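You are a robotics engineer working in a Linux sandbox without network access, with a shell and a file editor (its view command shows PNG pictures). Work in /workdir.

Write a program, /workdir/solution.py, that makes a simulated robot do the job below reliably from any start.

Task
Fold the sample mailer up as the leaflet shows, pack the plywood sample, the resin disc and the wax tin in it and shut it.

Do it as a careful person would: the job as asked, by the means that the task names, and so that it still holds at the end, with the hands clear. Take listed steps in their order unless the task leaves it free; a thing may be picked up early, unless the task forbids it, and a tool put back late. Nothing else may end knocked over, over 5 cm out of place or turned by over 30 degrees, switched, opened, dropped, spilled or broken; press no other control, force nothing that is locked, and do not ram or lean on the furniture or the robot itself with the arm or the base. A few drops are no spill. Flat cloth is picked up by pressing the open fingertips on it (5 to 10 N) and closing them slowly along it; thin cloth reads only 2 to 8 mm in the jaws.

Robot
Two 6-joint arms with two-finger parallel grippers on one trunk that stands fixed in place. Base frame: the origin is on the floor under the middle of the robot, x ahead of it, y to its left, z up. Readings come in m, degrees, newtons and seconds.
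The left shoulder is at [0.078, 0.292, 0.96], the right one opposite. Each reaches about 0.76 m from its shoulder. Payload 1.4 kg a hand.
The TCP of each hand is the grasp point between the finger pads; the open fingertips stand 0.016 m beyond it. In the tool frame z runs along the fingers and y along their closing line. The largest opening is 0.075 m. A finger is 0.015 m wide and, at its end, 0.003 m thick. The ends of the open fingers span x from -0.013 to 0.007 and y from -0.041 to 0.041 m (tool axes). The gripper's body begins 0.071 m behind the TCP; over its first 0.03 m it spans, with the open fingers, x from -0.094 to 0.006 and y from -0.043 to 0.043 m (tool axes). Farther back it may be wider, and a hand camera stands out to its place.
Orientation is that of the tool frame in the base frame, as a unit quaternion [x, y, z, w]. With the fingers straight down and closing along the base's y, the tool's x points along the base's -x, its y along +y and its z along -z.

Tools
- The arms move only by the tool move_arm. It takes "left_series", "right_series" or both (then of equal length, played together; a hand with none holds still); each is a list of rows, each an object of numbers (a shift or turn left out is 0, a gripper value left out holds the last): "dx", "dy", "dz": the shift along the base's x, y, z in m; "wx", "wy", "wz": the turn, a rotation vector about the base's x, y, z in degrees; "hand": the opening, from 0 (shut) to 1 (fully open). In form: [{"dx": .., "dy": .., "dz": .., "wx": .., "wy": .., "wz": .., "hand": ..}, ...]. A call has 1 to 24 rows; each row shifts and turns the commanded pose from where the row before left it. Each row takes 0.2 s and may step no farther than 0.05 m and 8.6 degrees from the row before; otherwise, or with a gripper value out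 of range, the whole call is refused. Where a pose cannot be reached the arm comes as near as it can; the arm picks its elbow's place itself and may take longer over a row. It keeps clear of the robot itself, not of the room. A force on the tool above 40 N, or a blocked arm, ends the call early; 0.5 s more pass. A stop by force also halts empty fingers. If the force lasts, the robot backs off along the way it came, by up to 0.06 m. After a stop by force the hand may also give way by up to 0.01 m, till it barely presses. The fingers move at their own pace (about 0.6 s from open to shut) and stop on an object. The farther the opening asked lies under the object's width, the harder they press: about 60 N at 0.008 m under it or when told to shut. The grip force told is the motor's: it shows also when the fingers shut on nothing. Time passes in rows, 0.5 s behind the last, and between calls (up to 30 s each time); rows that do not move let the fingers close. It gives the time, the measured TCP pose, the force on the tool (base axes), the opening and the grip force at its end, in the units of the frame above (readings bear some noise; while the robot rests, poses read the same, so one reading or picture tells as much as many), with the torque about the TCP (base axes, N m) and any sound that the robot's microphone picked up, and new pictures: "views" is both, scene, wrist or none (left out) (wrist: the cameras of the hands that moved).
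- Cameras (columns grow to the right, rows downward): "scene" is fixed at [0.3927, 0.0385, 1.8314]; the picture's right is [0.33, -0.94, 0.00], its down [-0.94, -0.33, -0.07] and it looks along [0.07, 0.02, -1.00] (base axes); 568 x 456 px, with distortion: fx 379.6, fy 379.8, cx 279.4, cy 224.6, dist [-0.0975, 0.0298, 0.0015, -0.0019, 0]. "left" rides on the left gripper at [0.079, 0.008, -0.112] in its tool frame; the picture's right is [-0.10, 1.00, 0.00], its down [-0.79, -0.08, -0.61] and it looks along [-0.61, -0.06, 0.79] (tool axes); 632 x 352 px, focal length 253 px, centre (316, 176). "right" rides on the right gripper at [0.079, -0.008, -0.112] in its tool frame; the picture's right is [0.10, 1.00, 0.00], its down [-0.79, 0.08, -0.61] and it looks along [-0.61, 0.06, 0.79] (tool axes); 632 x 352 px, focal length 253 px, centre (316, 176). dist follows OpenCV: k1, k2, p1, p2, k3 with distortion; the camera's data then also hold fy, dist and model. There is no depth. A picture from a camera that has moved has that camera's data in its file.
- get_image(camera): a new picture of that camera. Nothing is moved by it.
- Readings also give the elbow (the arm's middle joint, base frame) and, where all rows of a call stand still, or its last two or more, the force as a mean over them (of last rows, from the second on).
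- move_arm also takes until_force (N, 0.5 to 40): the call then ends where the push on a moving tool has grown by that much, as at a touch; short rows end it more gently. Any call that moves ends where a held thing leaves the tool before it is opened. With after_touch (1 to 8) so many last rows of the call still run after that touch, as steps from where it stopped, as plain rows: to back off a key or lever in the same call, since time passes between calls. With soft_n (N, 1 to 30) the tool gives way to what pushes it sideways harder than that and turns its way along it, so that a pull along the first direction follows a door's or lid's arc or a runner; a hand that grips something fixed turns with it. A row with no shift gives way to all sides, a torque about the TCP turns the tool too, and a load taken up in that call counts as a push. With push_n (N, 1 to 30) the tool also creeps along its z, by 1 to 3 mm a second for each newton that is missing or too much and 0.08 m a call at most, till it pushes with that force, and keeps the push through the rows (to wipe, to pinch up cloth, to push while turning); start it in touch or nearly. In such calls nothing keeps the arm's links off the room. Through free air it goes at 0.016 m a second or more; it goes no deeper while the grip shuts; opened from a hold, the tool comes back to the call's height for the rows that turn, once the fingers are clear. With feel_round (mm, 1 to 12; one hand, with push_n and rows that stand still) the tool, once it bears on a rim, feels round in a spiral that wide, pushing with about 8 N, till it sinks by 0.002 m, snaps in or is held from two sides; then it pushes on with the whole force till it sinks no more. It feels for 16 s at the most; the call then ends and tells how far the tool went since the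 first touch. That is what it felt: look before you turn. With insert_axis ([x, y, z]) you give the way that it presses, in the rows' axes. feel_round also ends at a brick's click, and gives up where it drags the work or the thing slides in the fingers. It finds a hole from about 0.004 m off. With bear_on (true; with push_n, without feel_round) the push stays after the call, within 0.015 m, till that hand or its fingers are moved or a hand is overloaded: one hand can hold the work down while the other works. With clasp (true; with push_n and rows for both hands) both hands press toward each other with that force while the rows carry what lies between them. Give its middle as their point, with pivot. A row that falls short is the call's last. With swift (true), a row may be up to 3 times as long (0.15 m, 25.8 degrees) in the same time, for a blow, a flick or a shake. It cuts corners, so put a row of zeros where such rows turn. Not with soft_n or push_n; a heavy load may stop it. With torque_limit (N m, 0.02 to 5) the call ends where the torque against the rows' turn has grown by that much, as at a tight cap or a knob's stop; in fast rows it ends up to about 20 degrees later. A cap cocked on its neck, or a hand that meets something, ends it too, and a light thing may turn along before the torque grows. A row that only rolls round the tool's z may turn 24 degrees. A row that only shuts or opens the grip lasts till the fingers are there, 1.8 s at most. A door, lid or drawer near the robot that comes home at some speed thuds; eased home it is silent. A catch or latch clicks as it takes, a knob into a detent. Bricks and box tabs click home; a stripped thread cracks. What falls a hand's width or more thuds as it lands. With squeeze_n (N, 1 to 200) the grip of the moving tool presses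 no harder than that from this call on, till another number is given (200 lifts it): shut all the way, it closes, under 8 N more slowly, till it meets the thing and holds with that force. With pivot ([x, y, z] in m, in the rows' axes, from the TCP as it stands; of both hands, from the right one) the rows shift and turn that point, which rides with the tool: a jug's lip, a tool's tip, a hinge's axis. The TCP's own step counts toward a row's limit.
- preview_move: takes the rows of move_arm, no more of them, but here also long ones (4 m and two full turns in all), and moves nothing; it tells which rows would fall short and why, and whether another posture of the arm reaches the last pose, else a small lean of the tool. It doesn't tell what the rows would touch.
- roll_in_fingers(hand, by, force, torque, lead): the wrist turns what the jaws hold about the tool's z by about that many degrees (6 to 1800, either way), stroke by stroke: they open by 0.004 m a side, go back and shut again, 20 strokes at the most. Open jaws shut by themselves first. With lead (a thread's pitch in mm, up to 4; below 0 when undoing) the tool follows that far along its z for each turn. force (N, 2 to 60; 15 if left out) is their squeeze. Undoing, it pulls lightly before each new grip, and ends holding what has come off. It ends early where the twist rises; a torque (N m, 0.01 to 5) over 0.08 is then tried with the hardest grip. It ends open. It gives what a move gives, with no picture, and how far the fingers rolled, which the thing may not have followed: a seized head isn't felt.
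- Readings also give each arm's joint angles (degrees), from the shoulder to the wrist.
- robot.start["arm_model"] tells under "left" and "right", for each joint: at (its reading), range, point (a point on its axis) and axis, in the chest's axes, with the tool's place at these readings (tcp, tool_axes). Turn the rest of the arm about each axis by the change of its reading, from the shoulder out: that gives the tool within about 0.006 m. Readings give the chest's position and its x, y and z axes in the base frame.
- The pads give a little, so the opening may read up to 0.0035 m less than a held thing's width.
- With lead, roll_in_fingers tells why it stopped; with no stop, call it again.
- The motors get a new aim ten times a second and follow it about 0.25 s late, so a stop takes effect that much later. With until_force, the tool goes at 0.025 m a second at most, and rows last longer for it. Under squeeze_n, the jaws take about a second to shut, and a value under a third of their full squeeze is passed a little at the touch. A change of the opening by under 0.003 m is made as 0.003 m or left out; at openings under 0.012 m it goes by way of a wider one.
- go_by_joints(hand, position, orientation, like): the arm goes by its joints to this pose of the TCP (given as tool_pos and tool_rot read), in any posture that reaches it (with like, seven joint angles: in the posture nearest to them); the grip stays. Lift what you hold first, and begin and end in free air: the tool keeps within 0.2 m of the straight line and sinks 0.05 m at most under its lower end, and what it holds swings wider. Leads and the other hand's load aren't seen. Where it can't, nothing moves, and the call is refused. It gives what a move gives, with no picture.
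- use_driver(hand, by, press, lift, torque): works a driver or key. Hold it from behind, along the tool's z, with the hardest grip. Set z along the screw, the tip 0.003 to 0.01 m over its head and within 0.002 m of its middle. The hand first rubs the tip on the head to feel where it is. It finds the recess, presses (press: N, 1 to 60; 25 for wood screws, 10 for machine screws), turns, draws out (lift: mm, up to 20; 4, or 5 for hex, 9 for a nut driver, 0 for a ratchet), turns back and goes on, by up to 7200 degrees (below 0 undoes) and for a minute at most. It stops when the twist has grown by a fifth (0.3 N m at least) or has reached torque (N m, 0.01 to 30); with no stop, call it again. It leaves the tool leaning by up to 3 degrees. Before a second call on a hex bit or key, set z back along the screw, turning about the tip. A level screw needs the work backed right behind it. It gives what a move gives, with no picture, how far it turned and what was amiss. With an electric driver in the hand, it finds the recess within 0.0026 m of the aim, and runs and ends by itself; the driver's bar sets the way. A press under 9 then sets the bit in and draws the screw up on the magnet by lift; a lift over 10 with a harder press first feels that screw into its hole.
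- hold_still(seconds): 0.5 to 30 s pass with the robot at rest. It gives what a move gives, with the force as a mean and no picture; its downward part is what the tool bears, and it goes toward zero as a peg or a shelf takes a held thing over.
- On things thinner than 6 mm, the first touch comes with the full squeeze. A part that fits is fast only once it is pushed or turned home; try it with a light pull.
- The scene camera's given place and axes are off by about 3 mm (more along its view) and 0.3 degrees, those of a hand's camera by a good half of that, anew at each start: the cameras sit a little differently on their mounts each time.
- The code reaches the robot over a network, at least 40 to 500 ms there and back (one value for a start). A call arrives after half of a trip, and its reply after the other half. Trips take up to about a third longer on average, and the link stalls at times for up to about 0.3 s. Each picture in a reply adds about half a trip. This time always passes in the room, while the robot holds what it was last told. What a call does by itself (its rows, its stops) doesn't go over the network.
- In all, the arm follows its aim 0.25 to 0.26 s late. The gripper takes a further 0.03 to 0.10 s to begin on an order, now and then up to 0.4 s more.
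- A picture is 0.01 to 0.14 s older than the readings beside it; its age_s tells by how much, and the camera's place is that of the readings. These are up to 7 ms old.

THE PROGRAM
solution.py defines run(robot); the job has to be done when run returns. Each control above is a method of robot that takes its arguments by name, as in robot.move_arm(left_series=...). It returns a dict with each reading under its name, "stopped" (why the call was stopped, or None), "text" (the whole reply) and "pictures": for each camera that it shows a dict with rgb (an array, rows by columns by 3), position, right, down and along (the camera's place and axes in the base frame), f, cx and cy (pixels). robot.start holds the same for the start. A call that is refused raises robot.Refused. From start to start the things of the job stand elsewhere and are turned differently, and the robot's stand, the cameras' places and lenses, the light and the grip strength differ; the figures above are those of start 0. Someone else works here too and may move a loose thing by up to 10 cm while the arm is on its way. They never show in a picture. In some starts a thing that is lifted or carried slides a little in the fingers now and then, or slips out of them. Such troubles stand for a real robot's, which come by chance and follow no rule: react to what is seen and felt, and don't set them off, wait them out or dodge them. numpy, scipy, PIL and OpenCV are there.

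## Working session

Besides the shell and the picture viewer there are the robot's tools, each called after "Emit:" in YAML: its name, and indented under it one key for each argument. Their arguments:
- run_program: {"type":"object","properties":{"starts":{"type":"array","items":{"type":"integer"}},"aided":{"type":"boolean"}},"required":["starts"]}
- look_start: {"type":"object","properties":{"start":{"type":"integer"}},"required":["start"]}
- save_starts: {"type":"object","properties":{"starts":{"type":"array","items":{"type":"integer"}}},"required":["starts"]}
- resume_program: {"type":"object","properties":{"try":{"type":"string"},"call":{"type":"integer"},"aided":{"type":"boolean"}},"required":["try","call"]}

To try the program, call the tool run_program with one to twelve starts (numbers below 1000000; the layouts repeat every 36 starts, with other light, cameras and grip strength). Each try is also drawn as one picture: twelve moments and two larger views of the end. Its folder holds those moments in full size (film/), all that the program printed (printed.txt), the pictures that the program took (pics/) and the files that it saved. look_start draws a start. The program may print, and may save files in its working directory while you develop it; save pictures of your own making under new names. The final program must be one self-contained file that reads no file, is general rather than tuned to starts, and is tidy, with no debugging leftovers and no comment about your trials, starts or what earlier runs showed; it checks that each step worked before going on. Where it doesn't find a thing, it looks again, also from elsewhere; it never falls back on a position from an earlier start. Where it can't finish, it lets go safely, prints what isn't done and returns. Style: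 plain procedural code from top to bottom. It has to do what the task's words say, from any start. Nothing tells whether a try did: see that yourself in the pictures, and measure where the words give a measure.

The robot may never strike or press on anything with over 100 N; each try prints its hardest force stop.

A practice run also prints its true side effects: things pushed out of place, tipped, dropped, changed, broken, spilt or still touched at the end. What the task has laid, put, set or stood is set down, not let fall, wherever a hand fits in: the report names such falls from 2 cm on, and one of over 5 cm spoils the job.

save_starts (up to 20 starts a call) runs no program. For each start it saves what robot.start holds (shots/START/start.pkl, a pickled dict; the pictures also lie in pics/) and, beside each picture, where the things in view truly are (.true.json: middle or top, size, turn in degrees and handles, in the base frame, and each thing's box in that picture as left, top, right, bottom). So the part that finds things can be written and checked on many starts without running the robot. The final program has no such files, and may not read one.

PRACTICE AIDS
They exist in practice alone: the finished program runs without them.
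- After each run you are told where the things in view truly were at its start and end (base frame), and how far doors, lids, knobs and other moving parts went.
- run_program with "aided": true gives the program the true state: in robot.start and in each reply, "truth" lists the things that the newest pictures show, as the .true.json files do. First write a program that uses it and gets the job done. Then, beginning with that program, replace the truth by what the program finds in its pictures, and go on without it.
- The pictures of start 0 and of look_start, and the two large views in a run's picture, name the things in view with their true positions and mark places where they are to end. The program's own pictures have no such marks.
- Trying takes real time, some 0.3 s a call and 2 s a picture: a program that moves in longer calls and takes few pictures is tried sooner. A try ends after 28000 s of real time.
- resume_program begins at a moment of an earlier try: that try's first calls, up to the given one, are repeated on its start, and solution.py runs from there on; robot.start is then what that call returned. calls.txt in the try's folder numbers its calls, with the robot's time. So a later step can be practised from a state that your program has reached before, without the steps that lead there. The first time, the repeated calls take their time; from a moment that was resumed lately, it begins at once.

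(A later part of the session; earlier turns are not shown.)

```bash
cd /workdir; ls; wc -l src/*.py
```

```text
__pycache__
build.sh
chk.py
d1.py
dev.py
exp.py
fit0.py
fit1.py
geo.py
k1.py
lib0.py
mont.py
pics
runs
shots
solution.py
src
start0
t1.py
top.py
util.py
v
  157 src/a_model.py
  261 src/b_see.py
  122 src/c_move.py
   64 src/e_slide.py
   56 src/z_debug.py
  660 total
```

```bash
cd /workdir; cat src/a_model.py src/c_move.py
```

```text
import cv2
import numpy as np
from scipy.spatial.transform import Rotation

# Lengths are in mm and angles in degrees. The mailer's own frame has its origin on the table under the middle of
# the bottom panel, x along the box (left end negative), y towards the lid and z up.
TABLE = 740.0
CARD = 2.6
HANDS = ("left", "right")
SIDE = {"left": 1, "right": -1}
DOWN = np.diag([-1.0, 1.0, -1.0])
TIP = np.array([-1.0, 0.0, 16.0])
RANGE = np.array([[-148, 173], [-88, 118], [16, 175], [-88, 88], [2, 178], [-118, 118]], float)
S = {}


class Trouble(Exception):
    pass


def turn(vector):
    """Rotation matrix of a rotation vector."""
    angle = np.radians(np.sqrt(np.dot(vector, vector)))
    if angle < 1e-9:
        return np.eye(3)
    x, y, z = np.radians(vector) / angle
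    k = np.array([[0, -z, y], [z, 0, -x], [-y, x, 0]])
    return np.eye(3) + np.sin(angle) * k + (1 - np.cos(angle)) * k @ k


def turn_between(a, b):
    return np.degrees(Rotation.from_matrix(b @ a.T).as_rotvec())


def wrap(angle):
    return (angle + 180) % 360 - 180


def sin(angle):
    return np.sin(np.radians(angle))


def cos(angle):
    return np.cos(np.radians(angle))


# ---------------------------------------------------------------- the arms

def forward(hand, q):
    """TCP position, tool axes, and a point and the axis of each joint."""
    s = SIDE[hand]
    points = np.array([[60, 0, 919], [80, 0, 960], [80, 0, 1224], [325, 0, 1284], [325, 0, 1210], [325, 0, 1175],
                       [281, 0, 1043.7]]) + [0, 300 * s, 0]
    axes = np.array([[0, 0, -s], [0, 1, 0], [0, 1, 0], [0, 1, 0], [s, 0, 0], [0, 0, s]], float)
    tool = DOWN
    for j, angle in enumerate(q - np.array([0, 0, 90, 90, 90, 0])):
        r = turn(axes[j] * angle)
        points[j + 1:] = points[j] + (points[j + 1:] - points[j]) @ r.T
        axes[j + 1:] = axes[j + 1:] @ r.T
        tool = r @ tool
    return points[6], tool, points[:6], axes


def inverse(hand, position, tool):
    """Joint angles for a TCP pose; the elbow comes out under its range where the pose is too far away."""
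    s = SIDE[hand]
    wrist = position - tool @ [44, 0, 166.3] - [60, 300 * s, 960]
    bearing = np.degrees(np.arctan2(wrist[1], wrist[0]))
    pitch, lean, roll = Rotation.from_matrix(turn([0, 0, -bearing]) @ tool @ DOWN).as_euler("YXZ", degrees=True)
    out, up = np.hypot(wrist[0], wrist[1]) + 74 * sin(pitch) - 20, wrist[2] + 74 * cos(pitch)
    bend = np.degrees(np.arccos(np.clip((out ** 2 + up ** 2 - 264 ** 2 - 252.24 ** 2) / (2 * 264 * 252.24), -1, 1)))
    shoulder = np.degrees(np.arctan2(out, up) - np.arctan2(252.24 * sin(bend), 264 + 252.24 * cos(bend)))
    elbow = bend + 13.76
    return np.array([-s * bearing, shoulder, elbow, 180 + pitch - shoulder - elbow, 90 + s * lean, s * roll])


def hand_hulls(opening):
    """Convex pieces of the gripper, in the tool frame."""
    sections = [(16, -9, 3), (-12, -20, 7), (-60, -60, 24), (-71, -80, 24)]
    pieces = [np.array([[x, y, z] for x in (-94, 6) for y in (-45, 45) for z in (-71, -101)], float)]
    for s in (1, -1):
        for pair in (sections[:2], sections[1:]):
            pieces.append(np.array([[x, s * (opening / 2 + y), z] for z, back, thick in pair
                                    for x in (back, 6) for y in (0, thick)], float))
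    return pieces


# ---------------------------------------------------------------- the mailer

def die_cut():
    """Each panel's parent, a point and the axis of its crease, and its outline when flat."""
    notch = [(-11 * cos(a), -104 + 11 * sin(a)) for a in range(0, 181, 30)]
    panels = {
        "bottom": (None, None, None, [(-98.2, -46.5), (98.2, -46.5), (98.2, 46.5), (-98.2, 46.5)]),
        "front": ("bottom", (0, -46.5), (-1, 0), [(-94.8, -104), *notch, (94.8, -104), (94.8, -46.5), (-94.8, -46.5)]),
        "back": ("bottom", (0, 46.5), (1, 0), [(-94.8, 46.5), (94.8, 46.5), (94.8, 104.5), (-94.8, 104.5)]),
        "lid": ("back", (0, 104.5), (1, 0), [(-87, 104.5), (87, 104.5), (87, 194.3), (-87, 194.3)]),
        "flap": ("lid", (0, 194.3), (1, 0), [(-81, 194.3), (81, 194.3), (81, 226), (78, 236), (71, 243), (61, 246),
                                             (-61, 246), (-71, 243), (-78, 236), (-81, 226)])}
    ear = [(94.8, 50), (135.5, 50), (135.5, 87), (112, 102), (94.8, 102)]
    wing = [(87, 107), (100, 112), (113, 121), (126, 135), (135.5, 150), (135.5, 171), (87, 187)]
    for hand in HANDS:
        s = -SIDE[hand]
        for name, parent, crease, outline in [
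                ("front ear", "front", 94.8, [(x, -y) for x, y in ear[::-1]]),
                ("back ear", "back", 94.8, ear),
                ("wing", "lid", 87, wing),
                ("outer", "bottom", 98.2, [(98.2, -47.5), (156.2, -47.5), (156.2, 47.5), (98.2, 47.5)]),
                ("top", hand + " outer", 156.2, [(156.2, -44), (163.1, -44), (163.1, 44), (156.2, 44)]),
                ("inner", hand + " top", 163.1, [(163.1, -43.5), (219, -41), (219, 41), (163.1, 43.5)])]:
            panels[hand + " " + name] = (parent, (s * crease, 0), (0, -s), [(s * x, y) for x, y in outline[::s]])
    return {name: (parent, point and np.array([*point, CARD / 2]), axis and np.array([*axis, 0.0]),
                   np.array([[x, y, CARD / 2] for x, y in outline]))
            for name, (parent, point, axis, outline) in panels.items()}


PANELS = die_cut()
CREASES = list(PANELS)[1:]


def panel_frames(angles):
    """For each panel the turn and shift that take it from flat to folded, in the mailer's frame."""
    frames = {"bottom": (np.eye(3), np.zeros(3))}
    for name in CREASES:
        parent, point, axis, _ = PANELS[name]
        r, (above, shift) = turn(axis * angles.get(name, 0.0)), frames[parent]
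        frames[name] = (above @ r, above @ (point - r @ point) + shift)
    return frames


def edge_samples():
    """Points along all panels' edges, the outward direction at each, and the panel's number."""
    points, normals, owners = [], [], []
    for k, (_, _, _, outline) in enumerate(PANELS.values()):
        for a, b in zip(outline, np.roll(outline, -1, 0)):
            length = np.linalg.norm(b - a)
            count = max(1, int(length / 4))
            for i in range(count):
                points.append(a + (b - a) * (i + 0.5) / count)
                normals.append(np.array([b[1] - a[1], a[0] - b[0], 0]) / length)
                owners.append(k)
    return np.array(points), np.array(normals), np.array(owners)


def carried_by(crease):
    """Which panels move when this crease is bent."""
    names = {crease}
    for name in CREASES:
        if PANELS[name][0] in names:
            names.add(name)
    return np.array([name in names for name in PANELS])


EDGE, EDGE_NORMAL, EDGE_PANEL = edge_samples()
CARRIED = np.array([carried_by(name)[EDGE_PANEL] for name in CREASES])


# ---------------------------------------------------------------- moving
# A pose is (TCP position, tool axes, opening), truly, in the base frame.

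def take(reply):
    S["reply"] = reply
    return reply


def command_for(hand, position, tool):
    """The pose to ask for so that the hand truly gets to this one."""
    q = inverse(hand, position, tool)
    return forward(hand, q - S["x"][OFFSETS[hand]])[:2]


def aimed(hand):
    """The true pose that the hand was last sent to."""
    position, tool, opening = S["sent"][hand]
    return (*forward(hand, inverse(hand, position, tool) + S["x"][OFFSETS[hand]])[:2], opening)


def margin(hand, pose):
    """Degrees left to the nearest joint limit at this pose."""
    q = inverse(hand, pose[0], pose[1]) - S["x"][OFFSETS[hand]]
    return min((q - RANGE[:, 0]).min(), (RANGE[:, 1] - q).min())


def move(speed=150.0, **paths):
    """Takes one hand or both through their lists of poses, in step."""
    options = {key: paths.pop(key) for key in list(paths) if key not in HANDS}
    rows = {hand: [] for hand in paths}
    for k in range(max(len(path) for path in paths.values())):
        legs, count = {}, 1.0
        for hand, path in paths.items():
            position, tool, opening = path[min(k, len(path) - 1)]
            position, tool = command_for(hand, position, tool)
            shift, spin = position - S["sent"][hand][0], turn_between(S["sent"][hand][1], tool)
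            count = max(count, np.linalg.norm(shift) / (0.2 * speed), np.linalg.norm(spin) / 8.4)
            legs[hand], S["sent"][hand] = (shift, spin, opening), (position, tool, opening)
        count = int(np.ceil(count - 1e-6))
        for hand, (shift, spin, opening) in legs.items():
            values = [*(shift / count / 1000), *(spin / count), min(1.0, opening / 75)]
            rows[hand] += [dict(zip(("dx", "dy", "dz", "wx", "wy", "wz", "hand"), map(float, values)))] * count
    for first in range(0, max(len(series) for series in rows.values()), 24):
        reply = take(S["robot"].move_arm(**{hand + "_series": series[first:first + 24]
                                            for hand, series in rows.items()}, **options))
        if reply["stopped"] or "out of reach" in reply["text"]:
            for hand in paths:
                S["sent"][hand] = (*read_pose(hand), S["sent"][hand][2])
            return False
    return True


def shifted(pose, shift):
    return pose[0] + shift, pose[1], pose[2]


def touch_down(hand, depth=22.0):
    """Lowers the hand till it bears on something; returns how far that is below where it was."""
    top = aimed(hand)
    move(speed=15, until_force=8, **{hand: [shifted(top, [0, 0, -depth])]})
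    return top[0][2] - true_arm(hand)[0][2]


def held(heading, lean=0.0, toward=0.0):
    """Tool axes: the camera looks along heading, and the hand leans from upright towards a direction."""
    return turn([-lean * sin(toward), lean * cos(toward), 0]) @ turn([0, 0, heading]) @ DOWN


def at(hand, tip, tool, opening=0.0, finger=0):
    """A pose given in the mailer's frame as for the right hand, mirrored for the left.

    tip is the place of the middle between the fingertips, or, with finger, of the pad's end on that side."""
    position = np.array(tip, float) - tool @ (TIP + [0, finger * opening / 2, 0])
    if hand == "left":
        position, tool = position * [-1, 1, 1], np.diag([-1.0, 1, 1]) @ tool @ np.diag([1.0, -1, 1])
    r, origin = mailer_frame()
    return origin + r @ position, r @ tool, opening


def tip_of(hand, finger=0):
    """Where the fingertip is now, in the terms of at()."""
    position, tool, _, _ = true_arm(hand)
    r, origin = mailer_frame()
    side = -SIDE[hand]
    tip = position + tool @ (TIP + [0, side * finger * S["reply"][hand + "_opening"] * 500, 0])
    return r.T @ (tip - origin) * [side, 1, 1]


def look(*names):
    """Takes new pictures and refines the state from them; returns the best share of outline that was matched."""
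    best = 0.0
    for name in names:
        picture = S["robot"].get_image(camera=name)["pictures"][name]
        S["pictures"][name] = picture
        best = max(best, use_picture(name, picture))
    return best


def balls(hand, pose):
    """The hand and forearm as balls: centre and radius."""
    position, tool, _ = pose
    points = forward(hand, inverse(hand, position, tool))[2]
    local = np.array([[-3, 0, 0, 14], [-14, 0, -40, 26], [-20, 22, -86, 30], [-20, -22, -86, 30], [-68, 22, -86, 30],
                      [-68, -22, -86, 30], [-44, 0, -130, 40], [30, 0, -125, 18], [78, 0, -120, 22]], float)
    links = [[*points[4], 45], [*(points[3] + points[4]) / 2, 45]]
    links += [[*(points[3] + (points[2] - points[3]) * k / 5), 45] for k in range(6)]
    return np.vstack([np.c_[position + local[:, :3] @ tool.T, local[:, 3]], links])


def apart(a, b):
    return (np.linalg.norm(a[:, None, :3] - b[:, :3], axis=2) - a[:, 3:] - b[:, 3]).min()


def reachable(hand, pose):
    """Whether the arm gets to this pose with its joints off their limits and its wrist off the chest."""
    if margin(hand, pose) < 5:
        return False
    wrist = balls(hand, pose)[:11]
    beyond = np.maximum(0, np.c_[wrist[:, 0] - 125, abs(wrist[:, 1]) - 400, abs(wrist[:, 2] - 890) - 30])
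    return (np.linalg.norm(beyond, axis=1) - wrist[:, 3]).min() > 25
```

```bash
cd /workdir; cat src/b_see.py src/e_slide.py src/z_debug.py exp.py build.sh
```

```text
# ---------------------------------------------------------------- seeing
# One state vector, with its covariance, holds the mailer's pose and creases, the offsets of each arm's joints, the
# errors of the cameras' mounts, and the play that is new in each picture. Every picture refines it.

POSE = slice(0, 3)
FOLDS = slice(3, 19)
OFFSETS = {"left": slice(19, 25), "right": slice(25, 31)}
MOUNT = {"left": slice(31, 37), "right": slice(37, 43), "scene": slice(43, 49)}
PLAY = slice(49, 55)


def start_state():
    spread = np.zeros(55)
    spread[POSE], spread[FOLDS], spread[PLAY] = (10, 10, 3), 0.3, (0.3, 0.3, 0.3, 0.6, 0.6, 0.6)
    spread[MOUNT["scene"]] = 0.3, 0.3, 0.3, 3, 3, 4
    for hand in HANDS:
        spread[OFFSETS[hand]] = 0.5, 0.5, 0.7, 2, 2, 2.5
        spread[MOUNT[hand]] = 0.2, 0.2, 0.2, 1.6, 1.6, 1.6
    S.update(x=np.zeros(55), cov=np.diag(spread ** 2), grey={})


def folds():
    return dict(zip(CREASES, S["x"][FOLDS]))


def reset(index, value, spread):
    S["x"][index] = value
    S["cov"][index, :] = S["cov"][:, index] = 0
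    S["cov"][index, index] = spread ** 2


def expect(angles, spread):
    """Says where creases should stand now, and how sure that is."""
    for name, angle in angles.items():
        reset(FOLDS.start + CREASES.index(name), angle, spread)


def may_have_slid(distance, angle):
    S["cov"][POSE, POSE] += np.diag([distance, distance, angle]) ** 2


def mailer_frame():
    x, y, yaw = S["x"][POSE]
    return turn([0, 0, yaw]), np.array([x, y, TABLE])


def joints(hand):
    return np.delete(np.array(S["reply"][hand + "_joint angles"], float), 2)


def read_pose(hand):
    reply = S["reply"]
    return np.array(reply[hand + "_tool_pos"]) * 1000, Rotation.from_quat(reply[hand + "_tool_rot"]).as_matrix()


def true_arm(hand):
    """The arm as it truly stands: its reading, put right by the joints' offsets."""
    position, tool = read_pose(hand)
    plain, plain_tool, _, _ = forward(hand, joints(hand))
    true, true_tool, points, axes = forward(hand, joints(hand) + S["x"][OFFSETS[hand]])
    return position + true - plain, true_tool @ plain_tool.T @ tool, points, axes


def camera(name, picture):
    """Where the camera truly is, and the twists (state index, axis, point) by which the state moves it."""
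    axes = np.array([picture["right"], picture["down"], picture["along"]], float).T
    place, mount, twists = np.array(picture["position"]) * 1000, S["x"][MOUNT[name]], []
    if name in HANDS:
        position, tool = read_pose(name)
        true, true_tool, points, joint_axes = true_arm(name)
        play = S["x"][PLAY]
        r = turn(play[:3]) @ true_tool @ tool.T
        place, axes = true + play[3:] + r @ (place - position), r @ axes
        twists += [(OFFSETS[name].start + j, joint_axes[j], points[j]) for j in range(6)]
        twists += [(PLAY.start + j, np.eye(3)[j % 3], true if j < 3 else None) for j in range(6)]
    twists += [(MOUNT[name].start + j, axes[:, j % 3], place if j < 3 else None) for j in range(6)]
    return {"place": place + axes @ mount[3:], "axes": axes @ turn(mount[:3]), "twists": twists,
            "f": np.array([picture["f"], picture.get("fy", picture["f"])]),
            "centre": np.array([picture["cx"], picture["cy"]]), "dist": picture.get("dist"),
            "shape": picture["rgb"].shape[:2]}


def project(cam, points):
    local = (points - cam["place"]) @ cam["axes"]
    flat = local[..., :2] / np.maximum(local[..., 2:], 5.0)
    if cam["dist"] is not None:
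        k1, k2, p1, p2, k3 = cam["dist"]
        x, y = flat[..., 0], flat[..., 1]
        r2 = np.minimum(x * x + y * y, 1.6)
        gain = 1 + k1 * r2 + k2 * r2 ** 2 + k3 * r2 ** 3
        flat = np.stack([x * gain + 2 * p1 * x * y + p2 * (r2 + 2 * x * x),
                         y * gain + p1 * (r2 + 2 * y * y) + 2 * p2 * x * y], -1)
    return flat * cam["f"] + cam["centre"]


def sample(image, pixels):
    pixels = np.clip(pixels, -9000, 9000).astype(np.float32)
    return cv2.remap(image, pixels[..., 0], pixels[..., 1], cv2.INTER_LINEAR, borderValue=np.nan)


def paint(mask, cam, points, convex=True):
    """Fills the picture of a polygon, or of a convex body, as far as it lies before the camera."""
    depth = (points - cam["place"]) @ cam["axes"][:, 2] - 10
    kept = []
    for i in range(len(points)):
        if depth[i] >= 0:
            kept.append(points[i])
        for j in range(i) if convex else [(i + 1) % len(points)]:
            if depth[i] * depth[j] < 0:
                kept.append(points[i] + (points[j] - points[i]) * depth[i] / (depth[i] - depth[j]))
    if len(kept) > 2:
        pixels = np.round(np.clip(project(cam, np.array(kept)), -20000, 20000) * 4).astype(np.int32)
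        cv2.fillPoly(mask, [cv2.convexHull(pixels) if convex else pixels], 1, shift=2)


def robot_mask(name, cam):
    """The pixels that the robot's own arms may cover."""
    mask = np.zeros(cam["shape"], np.uint8)
    ball = np.array([[x, y, z] for x in (-1, 0, 1) for y in (-1, 0, 1) for z in (-1, 0, 1) if (x + y + z) % 2], float)
    ball /= np.linalg.norm(ball, axis=1)[:, None]
    for hand in HANDS:
        position, tool, points, _ = true_arm(hand)
        for piece in hand_hulls(S["reply"][hand + "_opening"] * 1000):
            paint(mask, cam, position + (piece + (hand != name) * 3 * np.sign(piece - piece.mean(0))) @ tool.T)
        if hand != name:
            rods = [(points[1], points[2], 55), (points[2], points[3], 55), (points[3], points[4], 70),
                    (points[4], position + tool @ [-44, 0, -110], 50),
                    (position + tool @ [0, 0, -125], position + tool @ [85, 0, -118], 22)]
            for a, b, radius in rods:
                paint(mask, cam, np.vstack([a + radius * ball, b + radius * ball]))
    if name in HANDS:
        mask[255:, 170:470] = 1
    else:
        paint(mask, cam, np.array([[x, y, z] for x in (-130, 125) for y in (-400, 400) for z in (860, 920)], float))
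    return cv2.dilate(mask, np.ones((9, 9) if name in HANDS else (3, 3))) > 0


def tint(rgb):
    """How much redder than blue each pixel is: the same in light and in shade."""
    soft = cv2.GaussianBlur(rgb.astype(np.float32), (0, 0), 0.7)
    return np.log((soft[..., 0] + 2) / (soft[..., 2] + 2)), soft.max(-1)


def card_map(name, rgb, hidden):
    """1 on card, 0 on the grey table, NaN behind the robot."""
    colour, light = tint(rgb)
    if name not in S["grey"]:
        counts = np.histogram(colour[~hidden & (light > 50)], np.arange(-0.4, 1.4, 0.01))[0].astype(float)
        counts = cv2.GaussianBlur(counts[None], (0, 0), 2.5)[0]
        S["grey"][name] = -0.395 + 0.01 * np.argmax(counts[:-38] * counts[38:])
    card = np.clip((colour - S["grey"][name]) / 0.38, 0, 1).astype(np.float32)
    card[light < 18] = 0
    card[hidden] = np.nan
    return card


def outline(cam):
    """The points of the mailer's outline in this view: places, pixels, outward directions, sample numbers."""
    r, origin = mailer_frame()
    frames = [(r @ a, r @ b + origin) for a, b in panel_frames(folds()).values()]
    mask = np.zeros(cam["shape"], np.uint8)
    for (a, b), (_, _, _, corners) in zip(frames, PANELS.values()):
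        for face in (-CARD / 2, CARD / 2):
            paint(mask, cam, (corners + [0, 0, face]) @ a.T + b, convex=False)
    turns, shifts = np.array([a for a, _ in frames])[EDGE_PANEL], np.array([b for _, b in frames])[EDGE_PANEL]
    points = np.einsum("nij,nj->ni", turns, EDGE) + shifts
    outward, face = np.einsum("nij,nj->ni", turns, EDGE_NORMAL), turns[:, :, 2]
    pixels = project(cam, points)
    along = project(cam, points + np.cross(face, outward)) - pixels
    stride = np.linalg.norm(along, axis=1) + 1e-9
    normals = np.c_[along[:, 1], -along[:, 0]] / stride[:, None]
    normals *= np.sign(((project(cam, points + outward) - pixels) * normals).sum(1))[:, None]
    points = points + face * CARD / 2 * np.sign(((project(cam, points + face) - pixels) * normals).sum(1))[:, None]
    pixels = project(cam, points)
    beyond = sample(mask.astype(np.float32), pixels[:, None] + normals[:, None] * np.array([2.5, 5])[:, None])
    seen = np.flatnonzero((beyond.max(1) < 0.3) & ((points - cam["place"]) @ cam["axes"][:, 2] > 25) & (stride > 0.1))
    return points[seen], pixels[seen], normals[seen], seen


def slopes(cam, points, pixels, normals, seen):
    """How far each outline point moves along its direction, in pixels, for each element of the state."""
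    gradient = np.stack([((project(cam, points + 0.1 * e) - pixels) * normals).sum(1) / 0.1 for e in np.eye(3)], 1)
    r, origin = mailer_frame()
    frames = panel_frames(folds())
    table = np.zeros((len(points), len(S["x"])))
    table[:, :2] = gradient[:, :2]
    table[:, 2] = np.radians(np.cross(points - origin, gradient)[:, 2])
    for k, name in enumerate(CREASES):
        (a, b), (_, point, axis, _) = frames[name], PANELS[name]
        lever = points - origin - r @ (a @ point + b)
        table[:, FOLDS.start + k] = np.radians(np.cross(lever, gradient) @ (r @ a @ axis)) * CARRIED[k, seen]
    for index, axis, point in cam["twists"]:
        table[:, index] = -(gradient @ axis if point is None else np.radians(np.cross(points - point, gradient) @ axis))
    return table


def find_edges(card, pixels, normals, reach):
    """The nearest step from card to no card along each direction, within reach: its distance and strength."""
    steps = np.arange(-reach.max() - 2, reach.max() + 2.1, 0.5)
    profile = sample(card, pixels[:, None] + steps[None, :, None] * normals[:, None])
    drop, steps = np.nan_to_num(profile[:, :-8] - profile[:, 8:]), steps[4:-4]
    best = (drop * (abs(steps) <= reach[:, None]) * (1 - 0.3 * abs(steps) / reach[:, None])).argmax(1)
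    strength = drop[np.arange(len(best)), best] * (abs(steps[best]) <= reach)
    weight = np.clip(drop - 0.6 * strength[:, None], 0, 1) * (abs(np.arange(len(steps)) - best[:, None]) < 7)
    return (weight * steps).sum(1) / (weight.sum(1) + 1e-9), strength


def refine(name, picture, card, prior, reaches):
    """Fits the state to the picture's edges. Returns the information matrix and the matched share and count."""
    inverse_cov = np.linalg.inv(S["cov"])
    information, share, count = inverse_cov, 0.0, 0
    for limit in reaches:
        cam = camera(name, picture)
        points, pixels, normals, seen = outline(cam)
        if len(seen) < 8:
            return inverse_cov, 0.0, 0
        table = slopes(cam, points, pixels, normals, seen)
        reach = np.clip(2.5 * np.sqrt(((table @ S["cov"]) * table).sum(1)) + 2, 3, limit)
        gap, strength = find_edges(card, pixels, normals, reach)
        found, step = strength > 0.35, np.zeros(len(prior))
        for _ in range(4):
            weight = found * 0.3 / (1 + ((gap - table @ step) / np.maximum(0.8, reach / 4)) ** 2)
            information = inverse_cov + table.T @ (table * weight[:, None])
            step = np.linalg.solve(information, table.T @ (weight * gap) + inverse_cov @ (prior - S["x"]))
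        S["x"] = S["x"] + step
        visible = np.isfinite(sample(card, pixels[:, None] + normals[:, None] * np.array([-3, 3])[:, None]).sum(1))
        count = int((found & (abs(gap - table @ step) < 1.8)).sum())
        share = count / max(1, visible.sum())
    return information, share, count


def rough_aim(name, picture, card):
    """A first guess at a wrist's offsets, from a search for the turn that puts card inside the outline."""
    cam = camera(name, picture)
    points, pixels, normals, seen = outline(cam)
    table = slopes(cam, points, pixels, normals, seen)[:, OFFSETS[name]][:, 3:]
    guesses = np.stack(np.meshgrid(*[np.arange(-7, 7.1, 1.0)] * 3), -1).reshape(-1, 3)
    moved = pixels + (guesses @ table.T)[..., None] * normals
    score = np.nansum(sample(card, moved - 6 * normals) - sample(card, moved + 6 * normals), 1)
    S["x"][OFFSETS[name]][3:] += guesses[np.argmax(score - 0.2 * (guesses ** 2).sum(1))]


def use_picture(name, picture):
    """Refines the state from one picture; says which share of the outline in view lay where it should."""
    first = name not in S["grey"]
    for j, spread in enumerate((0.3, 0.3, 0.3, 0.6, 0.6, 0.6)):
        reset(PLAY.start + j, 0.0, spread)
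    card = card_map(name, picture["rgb"], robot_mask(name, camera(name, picture)))
    prior = S["x"].copy()
    if first and name in HANDS:
        rough_aim(name, picture, card)
    information, share, count = refine(name, picture, card, prior, (24, 18, 13, 9, 6, 4, 3, 3))
    if share < 0.5 or count < 20:
        S["x"] = prior
        if first:
            del S["grey"][name]
        return 0.0
    S["cov"] = np.linalg.inv(information)
    return share


# ---------------------------------------------------------------- sliding the flat blank

def placed(pose, points):
    """Where points of the blank lie in the base frame when it has this pose."""
    return np.asarray(points, float)[..., :2] @ turn([0, 0, pose[2]])[:2, :2].T + pose[:2]


def pressing(hand, point, height):
    """Shut fingers on a point, the hand leaning towards its shoulder."""
    bearing = np.degrees(np.arctan2(point[1] - 300 * SIDE[hand], point[0] - 60))
    tool = held(bearing, 22, bearing + 180 - 25 * SIDE[hand])
    return np.array([*point, TABLE + height]) - tool @ TIP, tool, 0.0


def press_points(path):
    """A point of the blank for each hand that it can press on all along this path, or None."""
    spots = [(x, y) for x in (-190, -130, -65, 0, 65, 130, 190) for y in (-15, 15)]
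    spots += [(x, y) for x in (-65, 0, 65) for y in (-72, 75, 150)] + [(-45, 215), (45, 215)]
    tracks = {hand: [] for hand in HANDS}
    for hand in HANDS:
        for spot in spots:
            track = np.array([placed(pose, spot) for pose in path])
            poses = [pressing(hand, point, 0) for point in track]
            if track[:, 0].min() > S["edge"] + 20 and all(reachable(hand, pose) for pose in poses):
                tracks[hand].append((spot, [balls(hand, pose) for pose in poses]))
    best, choice = 0, None
    for left, left_balls in tracks["left"]:
        for right, right_balls in tracks["right"]:
            span = min(260, np.hypot(left[0] - right[0], left[1] - right[1]))
            gap = min(90, *map(apart, left_balls, right_balls))
            if span > 110 and gap > 35 and span * gap > best:
                best, choice = span * gap, {"left": left, "right": right}
    return choice


def slide_along(path):
    """Slides the blank along as much of the path as both hands can follow in one stroke."""
    for end in range(len(path), 1, -1):
        spots = press_points(path[:end])
        if spots:
            break
    else:
        raise Trouble("the hands cannot reach the blank")

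    def over(poses, height):
        return {hand: [pressing(hand, placed(pose, spots[hand]), height[hand]) for pose in poses] for hand in HANDS}

    print(spots, end, len(path))
    move(**over(path[:1], dict.fromkeys(HANDS, 60)))
    move(**over(path[:1], dict.fromkeys(HANDS, 15)))
    level = {hand: 15 - touch_down(hand) - 2 for hand in HANDS}
    say(f'touched {level}', 'left', 'right')
    move(speed=30, **over(path[:1], level))
    say('pressed', 'left', 'right')
    for k in range(1, end, 2):
        move(speed=90, **over(path[k:k + 2], level), **S['opt'])
        say(f'slid {path[k + 1]}', 'left', 'right')
    move(**over(path[end - 1:end], dict.fromkeys(HANDS, 60)))
    for hand in HANDS:
        S["sent"][hand] = (*read_pose(hand), 0.0)
    S["x"][POSE] = path[end - 1]
    may_have_slid(8, 3)


# ==== development only
import pickle, copy, time, os
np.set_printoptions(precision=1, suppress=True, linewidth=220)
LOG=[]; MOVES=[]; T0=time.time()
SHORT={'front wall':'front','back wall':'back','lid':'lid','tuck flap':'flap'}
for _h in HANDS:
    SHORT.update({_h+' '+a:_h+' '+b for a,b in (('front ear','front ear'),('back ear','back ear'),('lid wing','wing'),('outer wall','outer'),('wall top','top'),('inner wall','inner'))})
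def abbr(n): return ''.join(w[0] for w in n.split()).upper() if ' ' in n else n
def truth_of(r):
    T={t['name']:t for t in (r.get('truth') or [])}
    return T,{SHORT[k[14:]]:t['now'] for k,t in T.items() if k[14:] in SHORT}
def say(tag,*hands,**kw):
    r=S['reply']; T,A=truth_of(r); m=T.get('sample mailer')
    print(f"#{S.get('n',0)} {r['time']:.0f}s/{time.time()-T0:.0f} {tag}",*[f"{h[0].upper()} {tip_of(h,kw.get('finger',0))} F{np.array(r[h+'_force'])} o{r[h+'_opening']*1000:.0f}" for h in hands],
          ' '.join(f"{abbr(k)}={A[k]:.1f}" for k in CREASES if k in A and abs(A[k])>=0.3), (f"M{np.array(m['centre'])*1000} {m['yaw']:.0f} t{m['tilt']}" if m else ''),flush=True)
def est(tag=''):
    sd=np.sqrt(np.diag(S['cov']))[FOLDS]
    print('   est',tag,S['x'][POSE],' '.join(f"{abbr(k)}={a:.0f}~{s:.0f}" for (k,a),s in zip(folds().items(),sd) if abs(a)>=2),flush=True)
_take=take
def take(reply):
    S['n']=S.get('n',0)+1
    extra=[x for x in reply['text'].split('\n') if not x.startswith(('left_','right_','time','chest','stops so far')) and 'joints allow' not in x]
    if any('as much as was asked' in x for x in extra): pass
    elif extra or reply['stopped']: print('   !!',S['n'],[x[:260] for x in extra] or reply['stopped'],flush=True)
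    MOVES.append((S['n'],copy.deepcopy(S['sent']),{k:v for k,v in reply.items() if k!='pictures'},S['x'].copy()))
    return _take(reply)
_use=use_picture
def use_picture(name,picture):
    S['n']=S.get('n',0)+1
    before=(S['x'].copy(),S['cov'].copy(),dict(S['grey']))
    share=_use(name,picture)
    LOG.append(dict(n=S['n'],name=name,picture=picture,reply={k:v for k,v in S['reply'].items() if k!='pictures'},before=before,x=S['x'].copy(),share=share))
    if share<0.7: print('   pic',S['n'],name,round(share,2))
    return share
def checkpoint():
    pickle.dump({k:v for k,v in S.items() if k!='robot'},open(f"state_{S['n']}.pkl",'wb')); print('   checkpoint',S['n'],flush=True)
def restore(robot,path):
    S.update(pickle.load(open(path,'rb'))); S['robot']=robot; S['reply']=dict(S['reply'],**{k:v for k,v in robot.start.items() if k!='pictures'}) if 'left_tool_pos' in robot.start else S['reply']
def aided_start(robot):
    start_state(); S.update(robot=robot,reply=robot.start,pictures={},n=0)
    S['sent']={h:(*read_pose(h),75.0) for h in HANDS}
    m=truth_of(robot.start)[0]['sample mailer']
    for j,v in enumerate([m['centre'][0]*1000,m['centre'][1]*1000,m['yaw']]): reset(j,v,0.6)
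def snap(*names):
    for n in names:
        r=S['robot'].get_image(camera=n); S['n']+=1
        if 'truth' in r: S['reply']=dict(S['reply'],truth=r['truth'])
def run(robot):
    try: experiment(robot)
    finally: pickle.dump(LOG,open('log.pkl','wb')); pickle.dump(MOVES,open('moves.pkl','wb'))
def sync():
    """aided: take mailer pose and folds from the truth"""
    T,A=truth_of(S['reply']); m=T.get('sample mailer')
    if m:
        for j,v in enumerate([m['centre'][0]*1000,m['centre'][1]*1000,m['yaw']]): reset(j,v,0.6)
    expect(A,0.5)
def experiment(robot):
    aided_start(robot); S['edge']=190
    H=held(180,15,90); T=held(0,15,270); f=1 if (T@[0,1,0])[1]<0 else -1
    move(left=[at('left',(0,90,130),H,0)],right=[at('right',(30,-120,130),T,40)]); look('left','right')
    move(left=[at('left',(-30,45,50),H,0)],right=[at('right',(30,-114,50),T,40)]); look('left','right')
    move(left=[at('left',(-30,35,14),H,0)]); z=14-touch_down('left')
    for d in (4,8,12): move(left=[at('left',(-30,35,z-d),H)],speed=30); say(f'hold {z-d:.1f}','left')
    P=lambda r,z:at('right',(30,-46.5-r,z),T,40,f)
    move(right=[P(67,14)]); look('right'); move(right=[P(67,12)])
    z0=12-touch_down('right'); say(f'touch {z0:.1f}','right',finger=f)
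    move(speed=20,right=[P(67,z0),P(51,z0)]); say('push','right',finger=f)
    arc=lambda a,r:P(r*cos(a),z0+r*sin(a))
    move(speed=15,right=[arc(5,51),arc(10,52)]); say('10','right',finger=f)
    move(speed=30,right=[arc(18,52),arc(25,52)]); say('25','right',finger=f)
    move(speed=30,right=[arc(20,66)]); snap('right'); say('free','right',finger=f); checkpoint()
    move(right=[P(66,z0+4),P(50,z0+4)],speed=40); say('under','right',finger=f)
    for a in (35,55,75,95,110,125,140):
        move(right=[arc(a-20,47),arc(a-10,47),arc(a,47)],speed=50); say(f'{a}','right',finger=f)
        move(right=[arc(a-15,47),arc(a-30,47),arc(max(5,a-45),49)],speed=50); say(f'  back','right',finger=f)
    take(robot.hold_still(seconds=5)); snap('right'); say('wait')
    take(robot.hold_still(seconds=20)); snap('right'); say('wait'); checkpoint()
#!/bin/bash
# build.sh exp.py : development build
cd /workdir; cat src/[a-y]_*.py src/z_debug.py $1 > solution.py; python3 -m py_compile solution.py && date
```

View /workdir/start0/pics/000_scene.png

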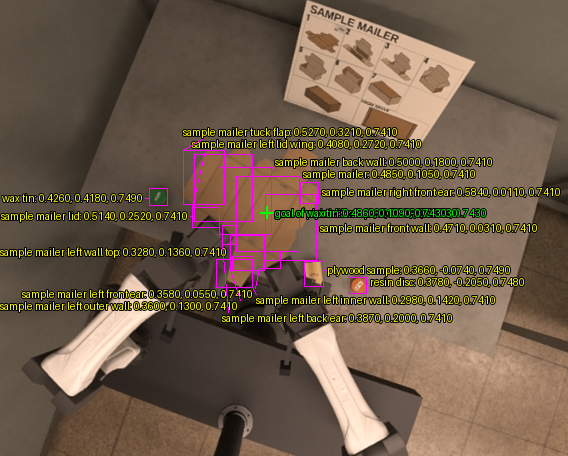

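```bash
cd /workdir; ls runs; ls v; cat runs/017_start14/printed.txt | head -60; cat runs/015_start14/printed.txt | head -40; python3 -c "
import json
t=json.load(open('start0/pics/000_scene.true.json')) if __import__('os').path.exists('start0/pics/000_scene.true.json') else None
print(t)
"; ls shots/0 shots/0/pics
```

```text
003_start1
004_start1
004_start15
005_start15
006_start15
007_start15
008_start15
009_start15
010_start15
011_start15
012_start15
013_start15
014_start15
015_start14
016_start14
017_start14
a.png
b.png
blank.npy
m0.png
m1.png
m2.png
m3.png
ri.npy
#9 11s/13 hold -1.1 L [-29.5  35.8   1.8] F[-4.5  3.7  5.9] o0  M[392.  31. 741.] -15 t0
#10 12s/16 hold -5.1 L [-29.1  35.2   1. ] F[ 4.3 -0.3 11.5] o0  M[392.  31. 741.] -15 t0
#11 13s/18 hold -9.1 L [-28.8  35.4   0.2] F[-1.6  4.  14.9] o0  M[392.  31. 741.] -15 t0
#15 18s/27 touch -2.1 R [  28.9 -113.6   -2.2] F[ 0.7 -0.5  1. ] o40  M[392.  31. 741.] -15 t0
#16 20s/30 push R [  30.8 -101.1   -2.3] F[-1.8 -1.6  0.9] o40  M[391.  31. 741.] -15 t0
#17 22s/32 10 R [ 31.6 -99.8   3.6] F[ 0.6 -0.3 -1.8] o40  M[391.  31. 741.] -15 t0
#18 24s/36 25 R [ 30.6 -94.8  17.9] F[ 0.7  0.4 -0.8] o40  M[391.  31. 741.] -15 t0
#20 25s/39 free R [  30.2 -109.    18. ] F[ 3.4  1.8 -1. ] o40  M[391.  31. 741.] -15 t0
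   checkpoint 20
#21 28s/42 under R [ 31.  -97.6   1. ] F[-2.9 -1.5  1.4] o40  M[391.  31. 741.] -15 t0
#22 29s/45 35 R [ 30.  -86.8  22.6] F[-0.5 -0.9 -1.4] o40  M[391.  31. 741.] -15 t0
#23 31s/48   back R [ 29.8 -95.7   1.4] F[ 1.9  1.7 -1.3] o40  M[391.  31. 741.] -15 t0
#24 33s/51 55 R [ 30.1 -73.6  35.3] F[-2.1 -1.1  0.3] o40  M[391.  31. 741.] -15 t0
#25 35s/55   back R [ 30.6 -95.2   5.9] F[ 3.   0.6 -0.5] o40  M[391.  31. 741.] -15 t0
#26 37s/57 75 R [ 30.  -59.7  42.1] F[-2.5 -1.6  0.4] o40  M[391.  31. 741.] -15 t0
#27 39s/61   back R [ 31.1 -89.8  20.8] F[0.5 0.  0.6] o40  M[391.  31. 741.] -15 t0
#28 41s/64 95 R [ 31.  -42.8  43.9] F[-4.1 -2.8  1.1] o40  M[391.  31. 741.] -15 t0
#29 44s/67   back R [ 30.  -79.5  32.7] F[ 2.2  2.2 -0.7] o40  M[391.  31. 741.] -15 t0
#30 46s/70 110 R [ 30.7 -31.1  41. ] F[-6.1 -4.6  0.7] o40  M[391.  31. 741.] -15 t0
#31 48s/74   back R [ 29.9 -67.5  39.9] F[ 3.7  2.4 -1.3] o40  M[391.  31. 741.] -15 t0
#32 50s/78 125 R [ 31.2 -19.   36.2] F[-6.6 -4.9  0.8] o40  M[391.  31. 741.] -15 t0
#33 52s/81   back R [ 30.4 -55.4  43.5] F[ 5.1  3.4 -1.5] o40  M[391.  31. 741.] -15 t0
#34 54s/85 140 R [ 30.3 -15.9  30.5] F[-5.7 -5.2  2.9] o40  M[391.  31. 741.] -15 t0
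#35 56s/88   back R [ 30.6 -44.5  45.7] F[ 5.4  2.4 -1.7] o40  M[391.  31. 741.] -15 t0
#37 62s/97 wait  M[391.  31. 741.] -15 t0
#39 83s/130 wait  M[391.  31. 741.] -15 t0
   checkpoint 39
#9 11s/16 hold 0.6238388533259922 R [  0.1 -29.6  -1. ] F[-0.3 -4.  11.4] o0  M[392.  31. 741.] -15 t0
#13 17s/27 touch 0.6 L [  0.1 256.5   0.7] F[-3.5  0.7  2. ] o40  M[392.  31. 741.] -15 t0
#14 19s/32 push L [ -0.3 248.2   0.4] F[3.9 3.5 4.3] o40  M[392.  32. 741.] -15 t0
#15 20s/34 up L [ -0.4 243.4   7.6] F[ 0.6  2.1 -2.2] o40 back=1.1 lid=0.8 M[392.  32. 742.] -15 t0
   checkpoint 15
#16 23s/39 20 L [ -1.5 232.5  58.4] F[ 1.   6.9 -0.1] o40 front=0.8 back=8.1 lid=9.1 flap=3.4 M[392.  31. 742.] -15 t1
#17 25s/42 30 L [ -2.4 219.7  86.2] F[ 2.3  4.7 -2.7] o40 front=0.8 back=12.5 lid=14.8 flap=6.4 M[392.  30. 742.] -16 t0
#18 26s/45 45 L [ -1.4 178.6 125.9] F[ 2.8 -1.   0.1] o40 front=0.8 back=-1.1 lid=7.9 flap=0.3 M[391.  30. 742.] -16 t0
#20 29s/51   back L [ -0.3 233.2  33.6] F[ 3.7 -1.2 -0.1] o40 front=0.8 back=-0.8 lid=8.2 flap=0.3 M[391.  30. 742.] -16 t0
#22 34s/57 60 L [  0.6 134.9 153. ] F[ 0.4  0.  -1.9] o40 front=0.8 back=-0.8 lid=8.2 M[391.  31. 742.] -16 t0
#24 37s/64   back L [  0.1 228.8  49.4] F[ 4.4  0.2 -0.5] o40 front=0.8 back=-0.7 lid=8.2 flap=0.3 M[391.  31. 742.] -16 t0
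#26 42s/71 75 L [ -0.5  91.4 171.8] F[-7.6  2.9 -1.7] o40 front=0.8 back=-0.7 lid=8.2 M[391.  31. 742.] -16 t0
#28 45s/78   back L [ -0.1 210.9  96.4] F[-1.   0.3  0.7] o40 front=0.8 back=-0.7 lid=8.2 flap=0.3 M[391.  31. 742.] -16 t0
#31 50s/87 free front=0.8 back=-0.7 lid=8.2 flap=0.3 M[391.  31. 742.] -16 t0
   checkpoint 31
#32 53s/91 Q45 L [-0.7 80.6 31.1] F[-1.7  1.   1.8] o0 front=0.8 lid=8.2 flap=0.3 M[391.  31. 742.] -16 t0
#33 54s/93 Q75 L [-0.2 61.6 42.9] F[ 2.9 -0.1 -0.4] o0 front=0.8 lid=8.2 M[391.  31. 742.] -16 t0
#35 56s/97   back L [-0.5 86.1 22.7] F[-3.5 -0.3  2.5] o0 front=0.7 lid=8.2 flap=0.3 M[391.  31. 742.] -16 t0
#36 58s/99 Q90 L [ 0.5 50.8 44. ] F[ 4.  -0.6 -1.7] o0 front=0.7 lid=8.2 M[391.  31. 742.] -16 t0
#38 60s/103   back L [ 0.1 80.3 31.4] F[-3.  -0.2  0.8] o0 front=0.7 lid=8.2 flap=0.3 M[391.  31. 742.] -16 t0
#39 62s/106 Q105 L [ 0.5 38.  42.5] F[ 2.8 -0.9 -2. ] o0 front=0.7 lid=8.2 M[391.  31. 742.] -16 t0
#41 64s/109   back L [-0.2 71.6 38.6] F[-3.3  1.6 -0.4] o0 front=0.7 lid=8.2 M[391.  31. 742.] -16 t0
#42 66s/112 Q120 L [ 0.  27.3 39.6] F[ 5.1 -0.3 -1.1] o0 front=0.7 lid=8.2 M[391.  31. 742.] -16 t0
#44 68s/116   back L [ 0.1 61.9 43.6] F[-3.2  0.   1. ] o0 front=0.7 lid=8.2 M[391.  31. 742.] -16 t0
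#45 70s/119 Q135 L [-0.2 17.  32.3] F[1.9 0.2 1.6] o0 front=0.7 lid=8.2 M[391.  31. 742.] -16 t0
#47 72s/123   back L [-0.5 50.7 43.7] F[-2.6 -0.4 -0.4] o0 front=0.7 lid=8.2 M[391.  31. 742.] -16 t0
#50 78s/132 wait front=0.7 lid=8.2 M[391.  31. 742.] -16 t0
None
shots/0:
pics
start.pkl

shots/0/pics:
000_left.json
000_left.png
000_left.true.json
000_right.json
000_right.png
000_right.true.json
000_scene.json
000_scene.png
000_scene.true.json
```

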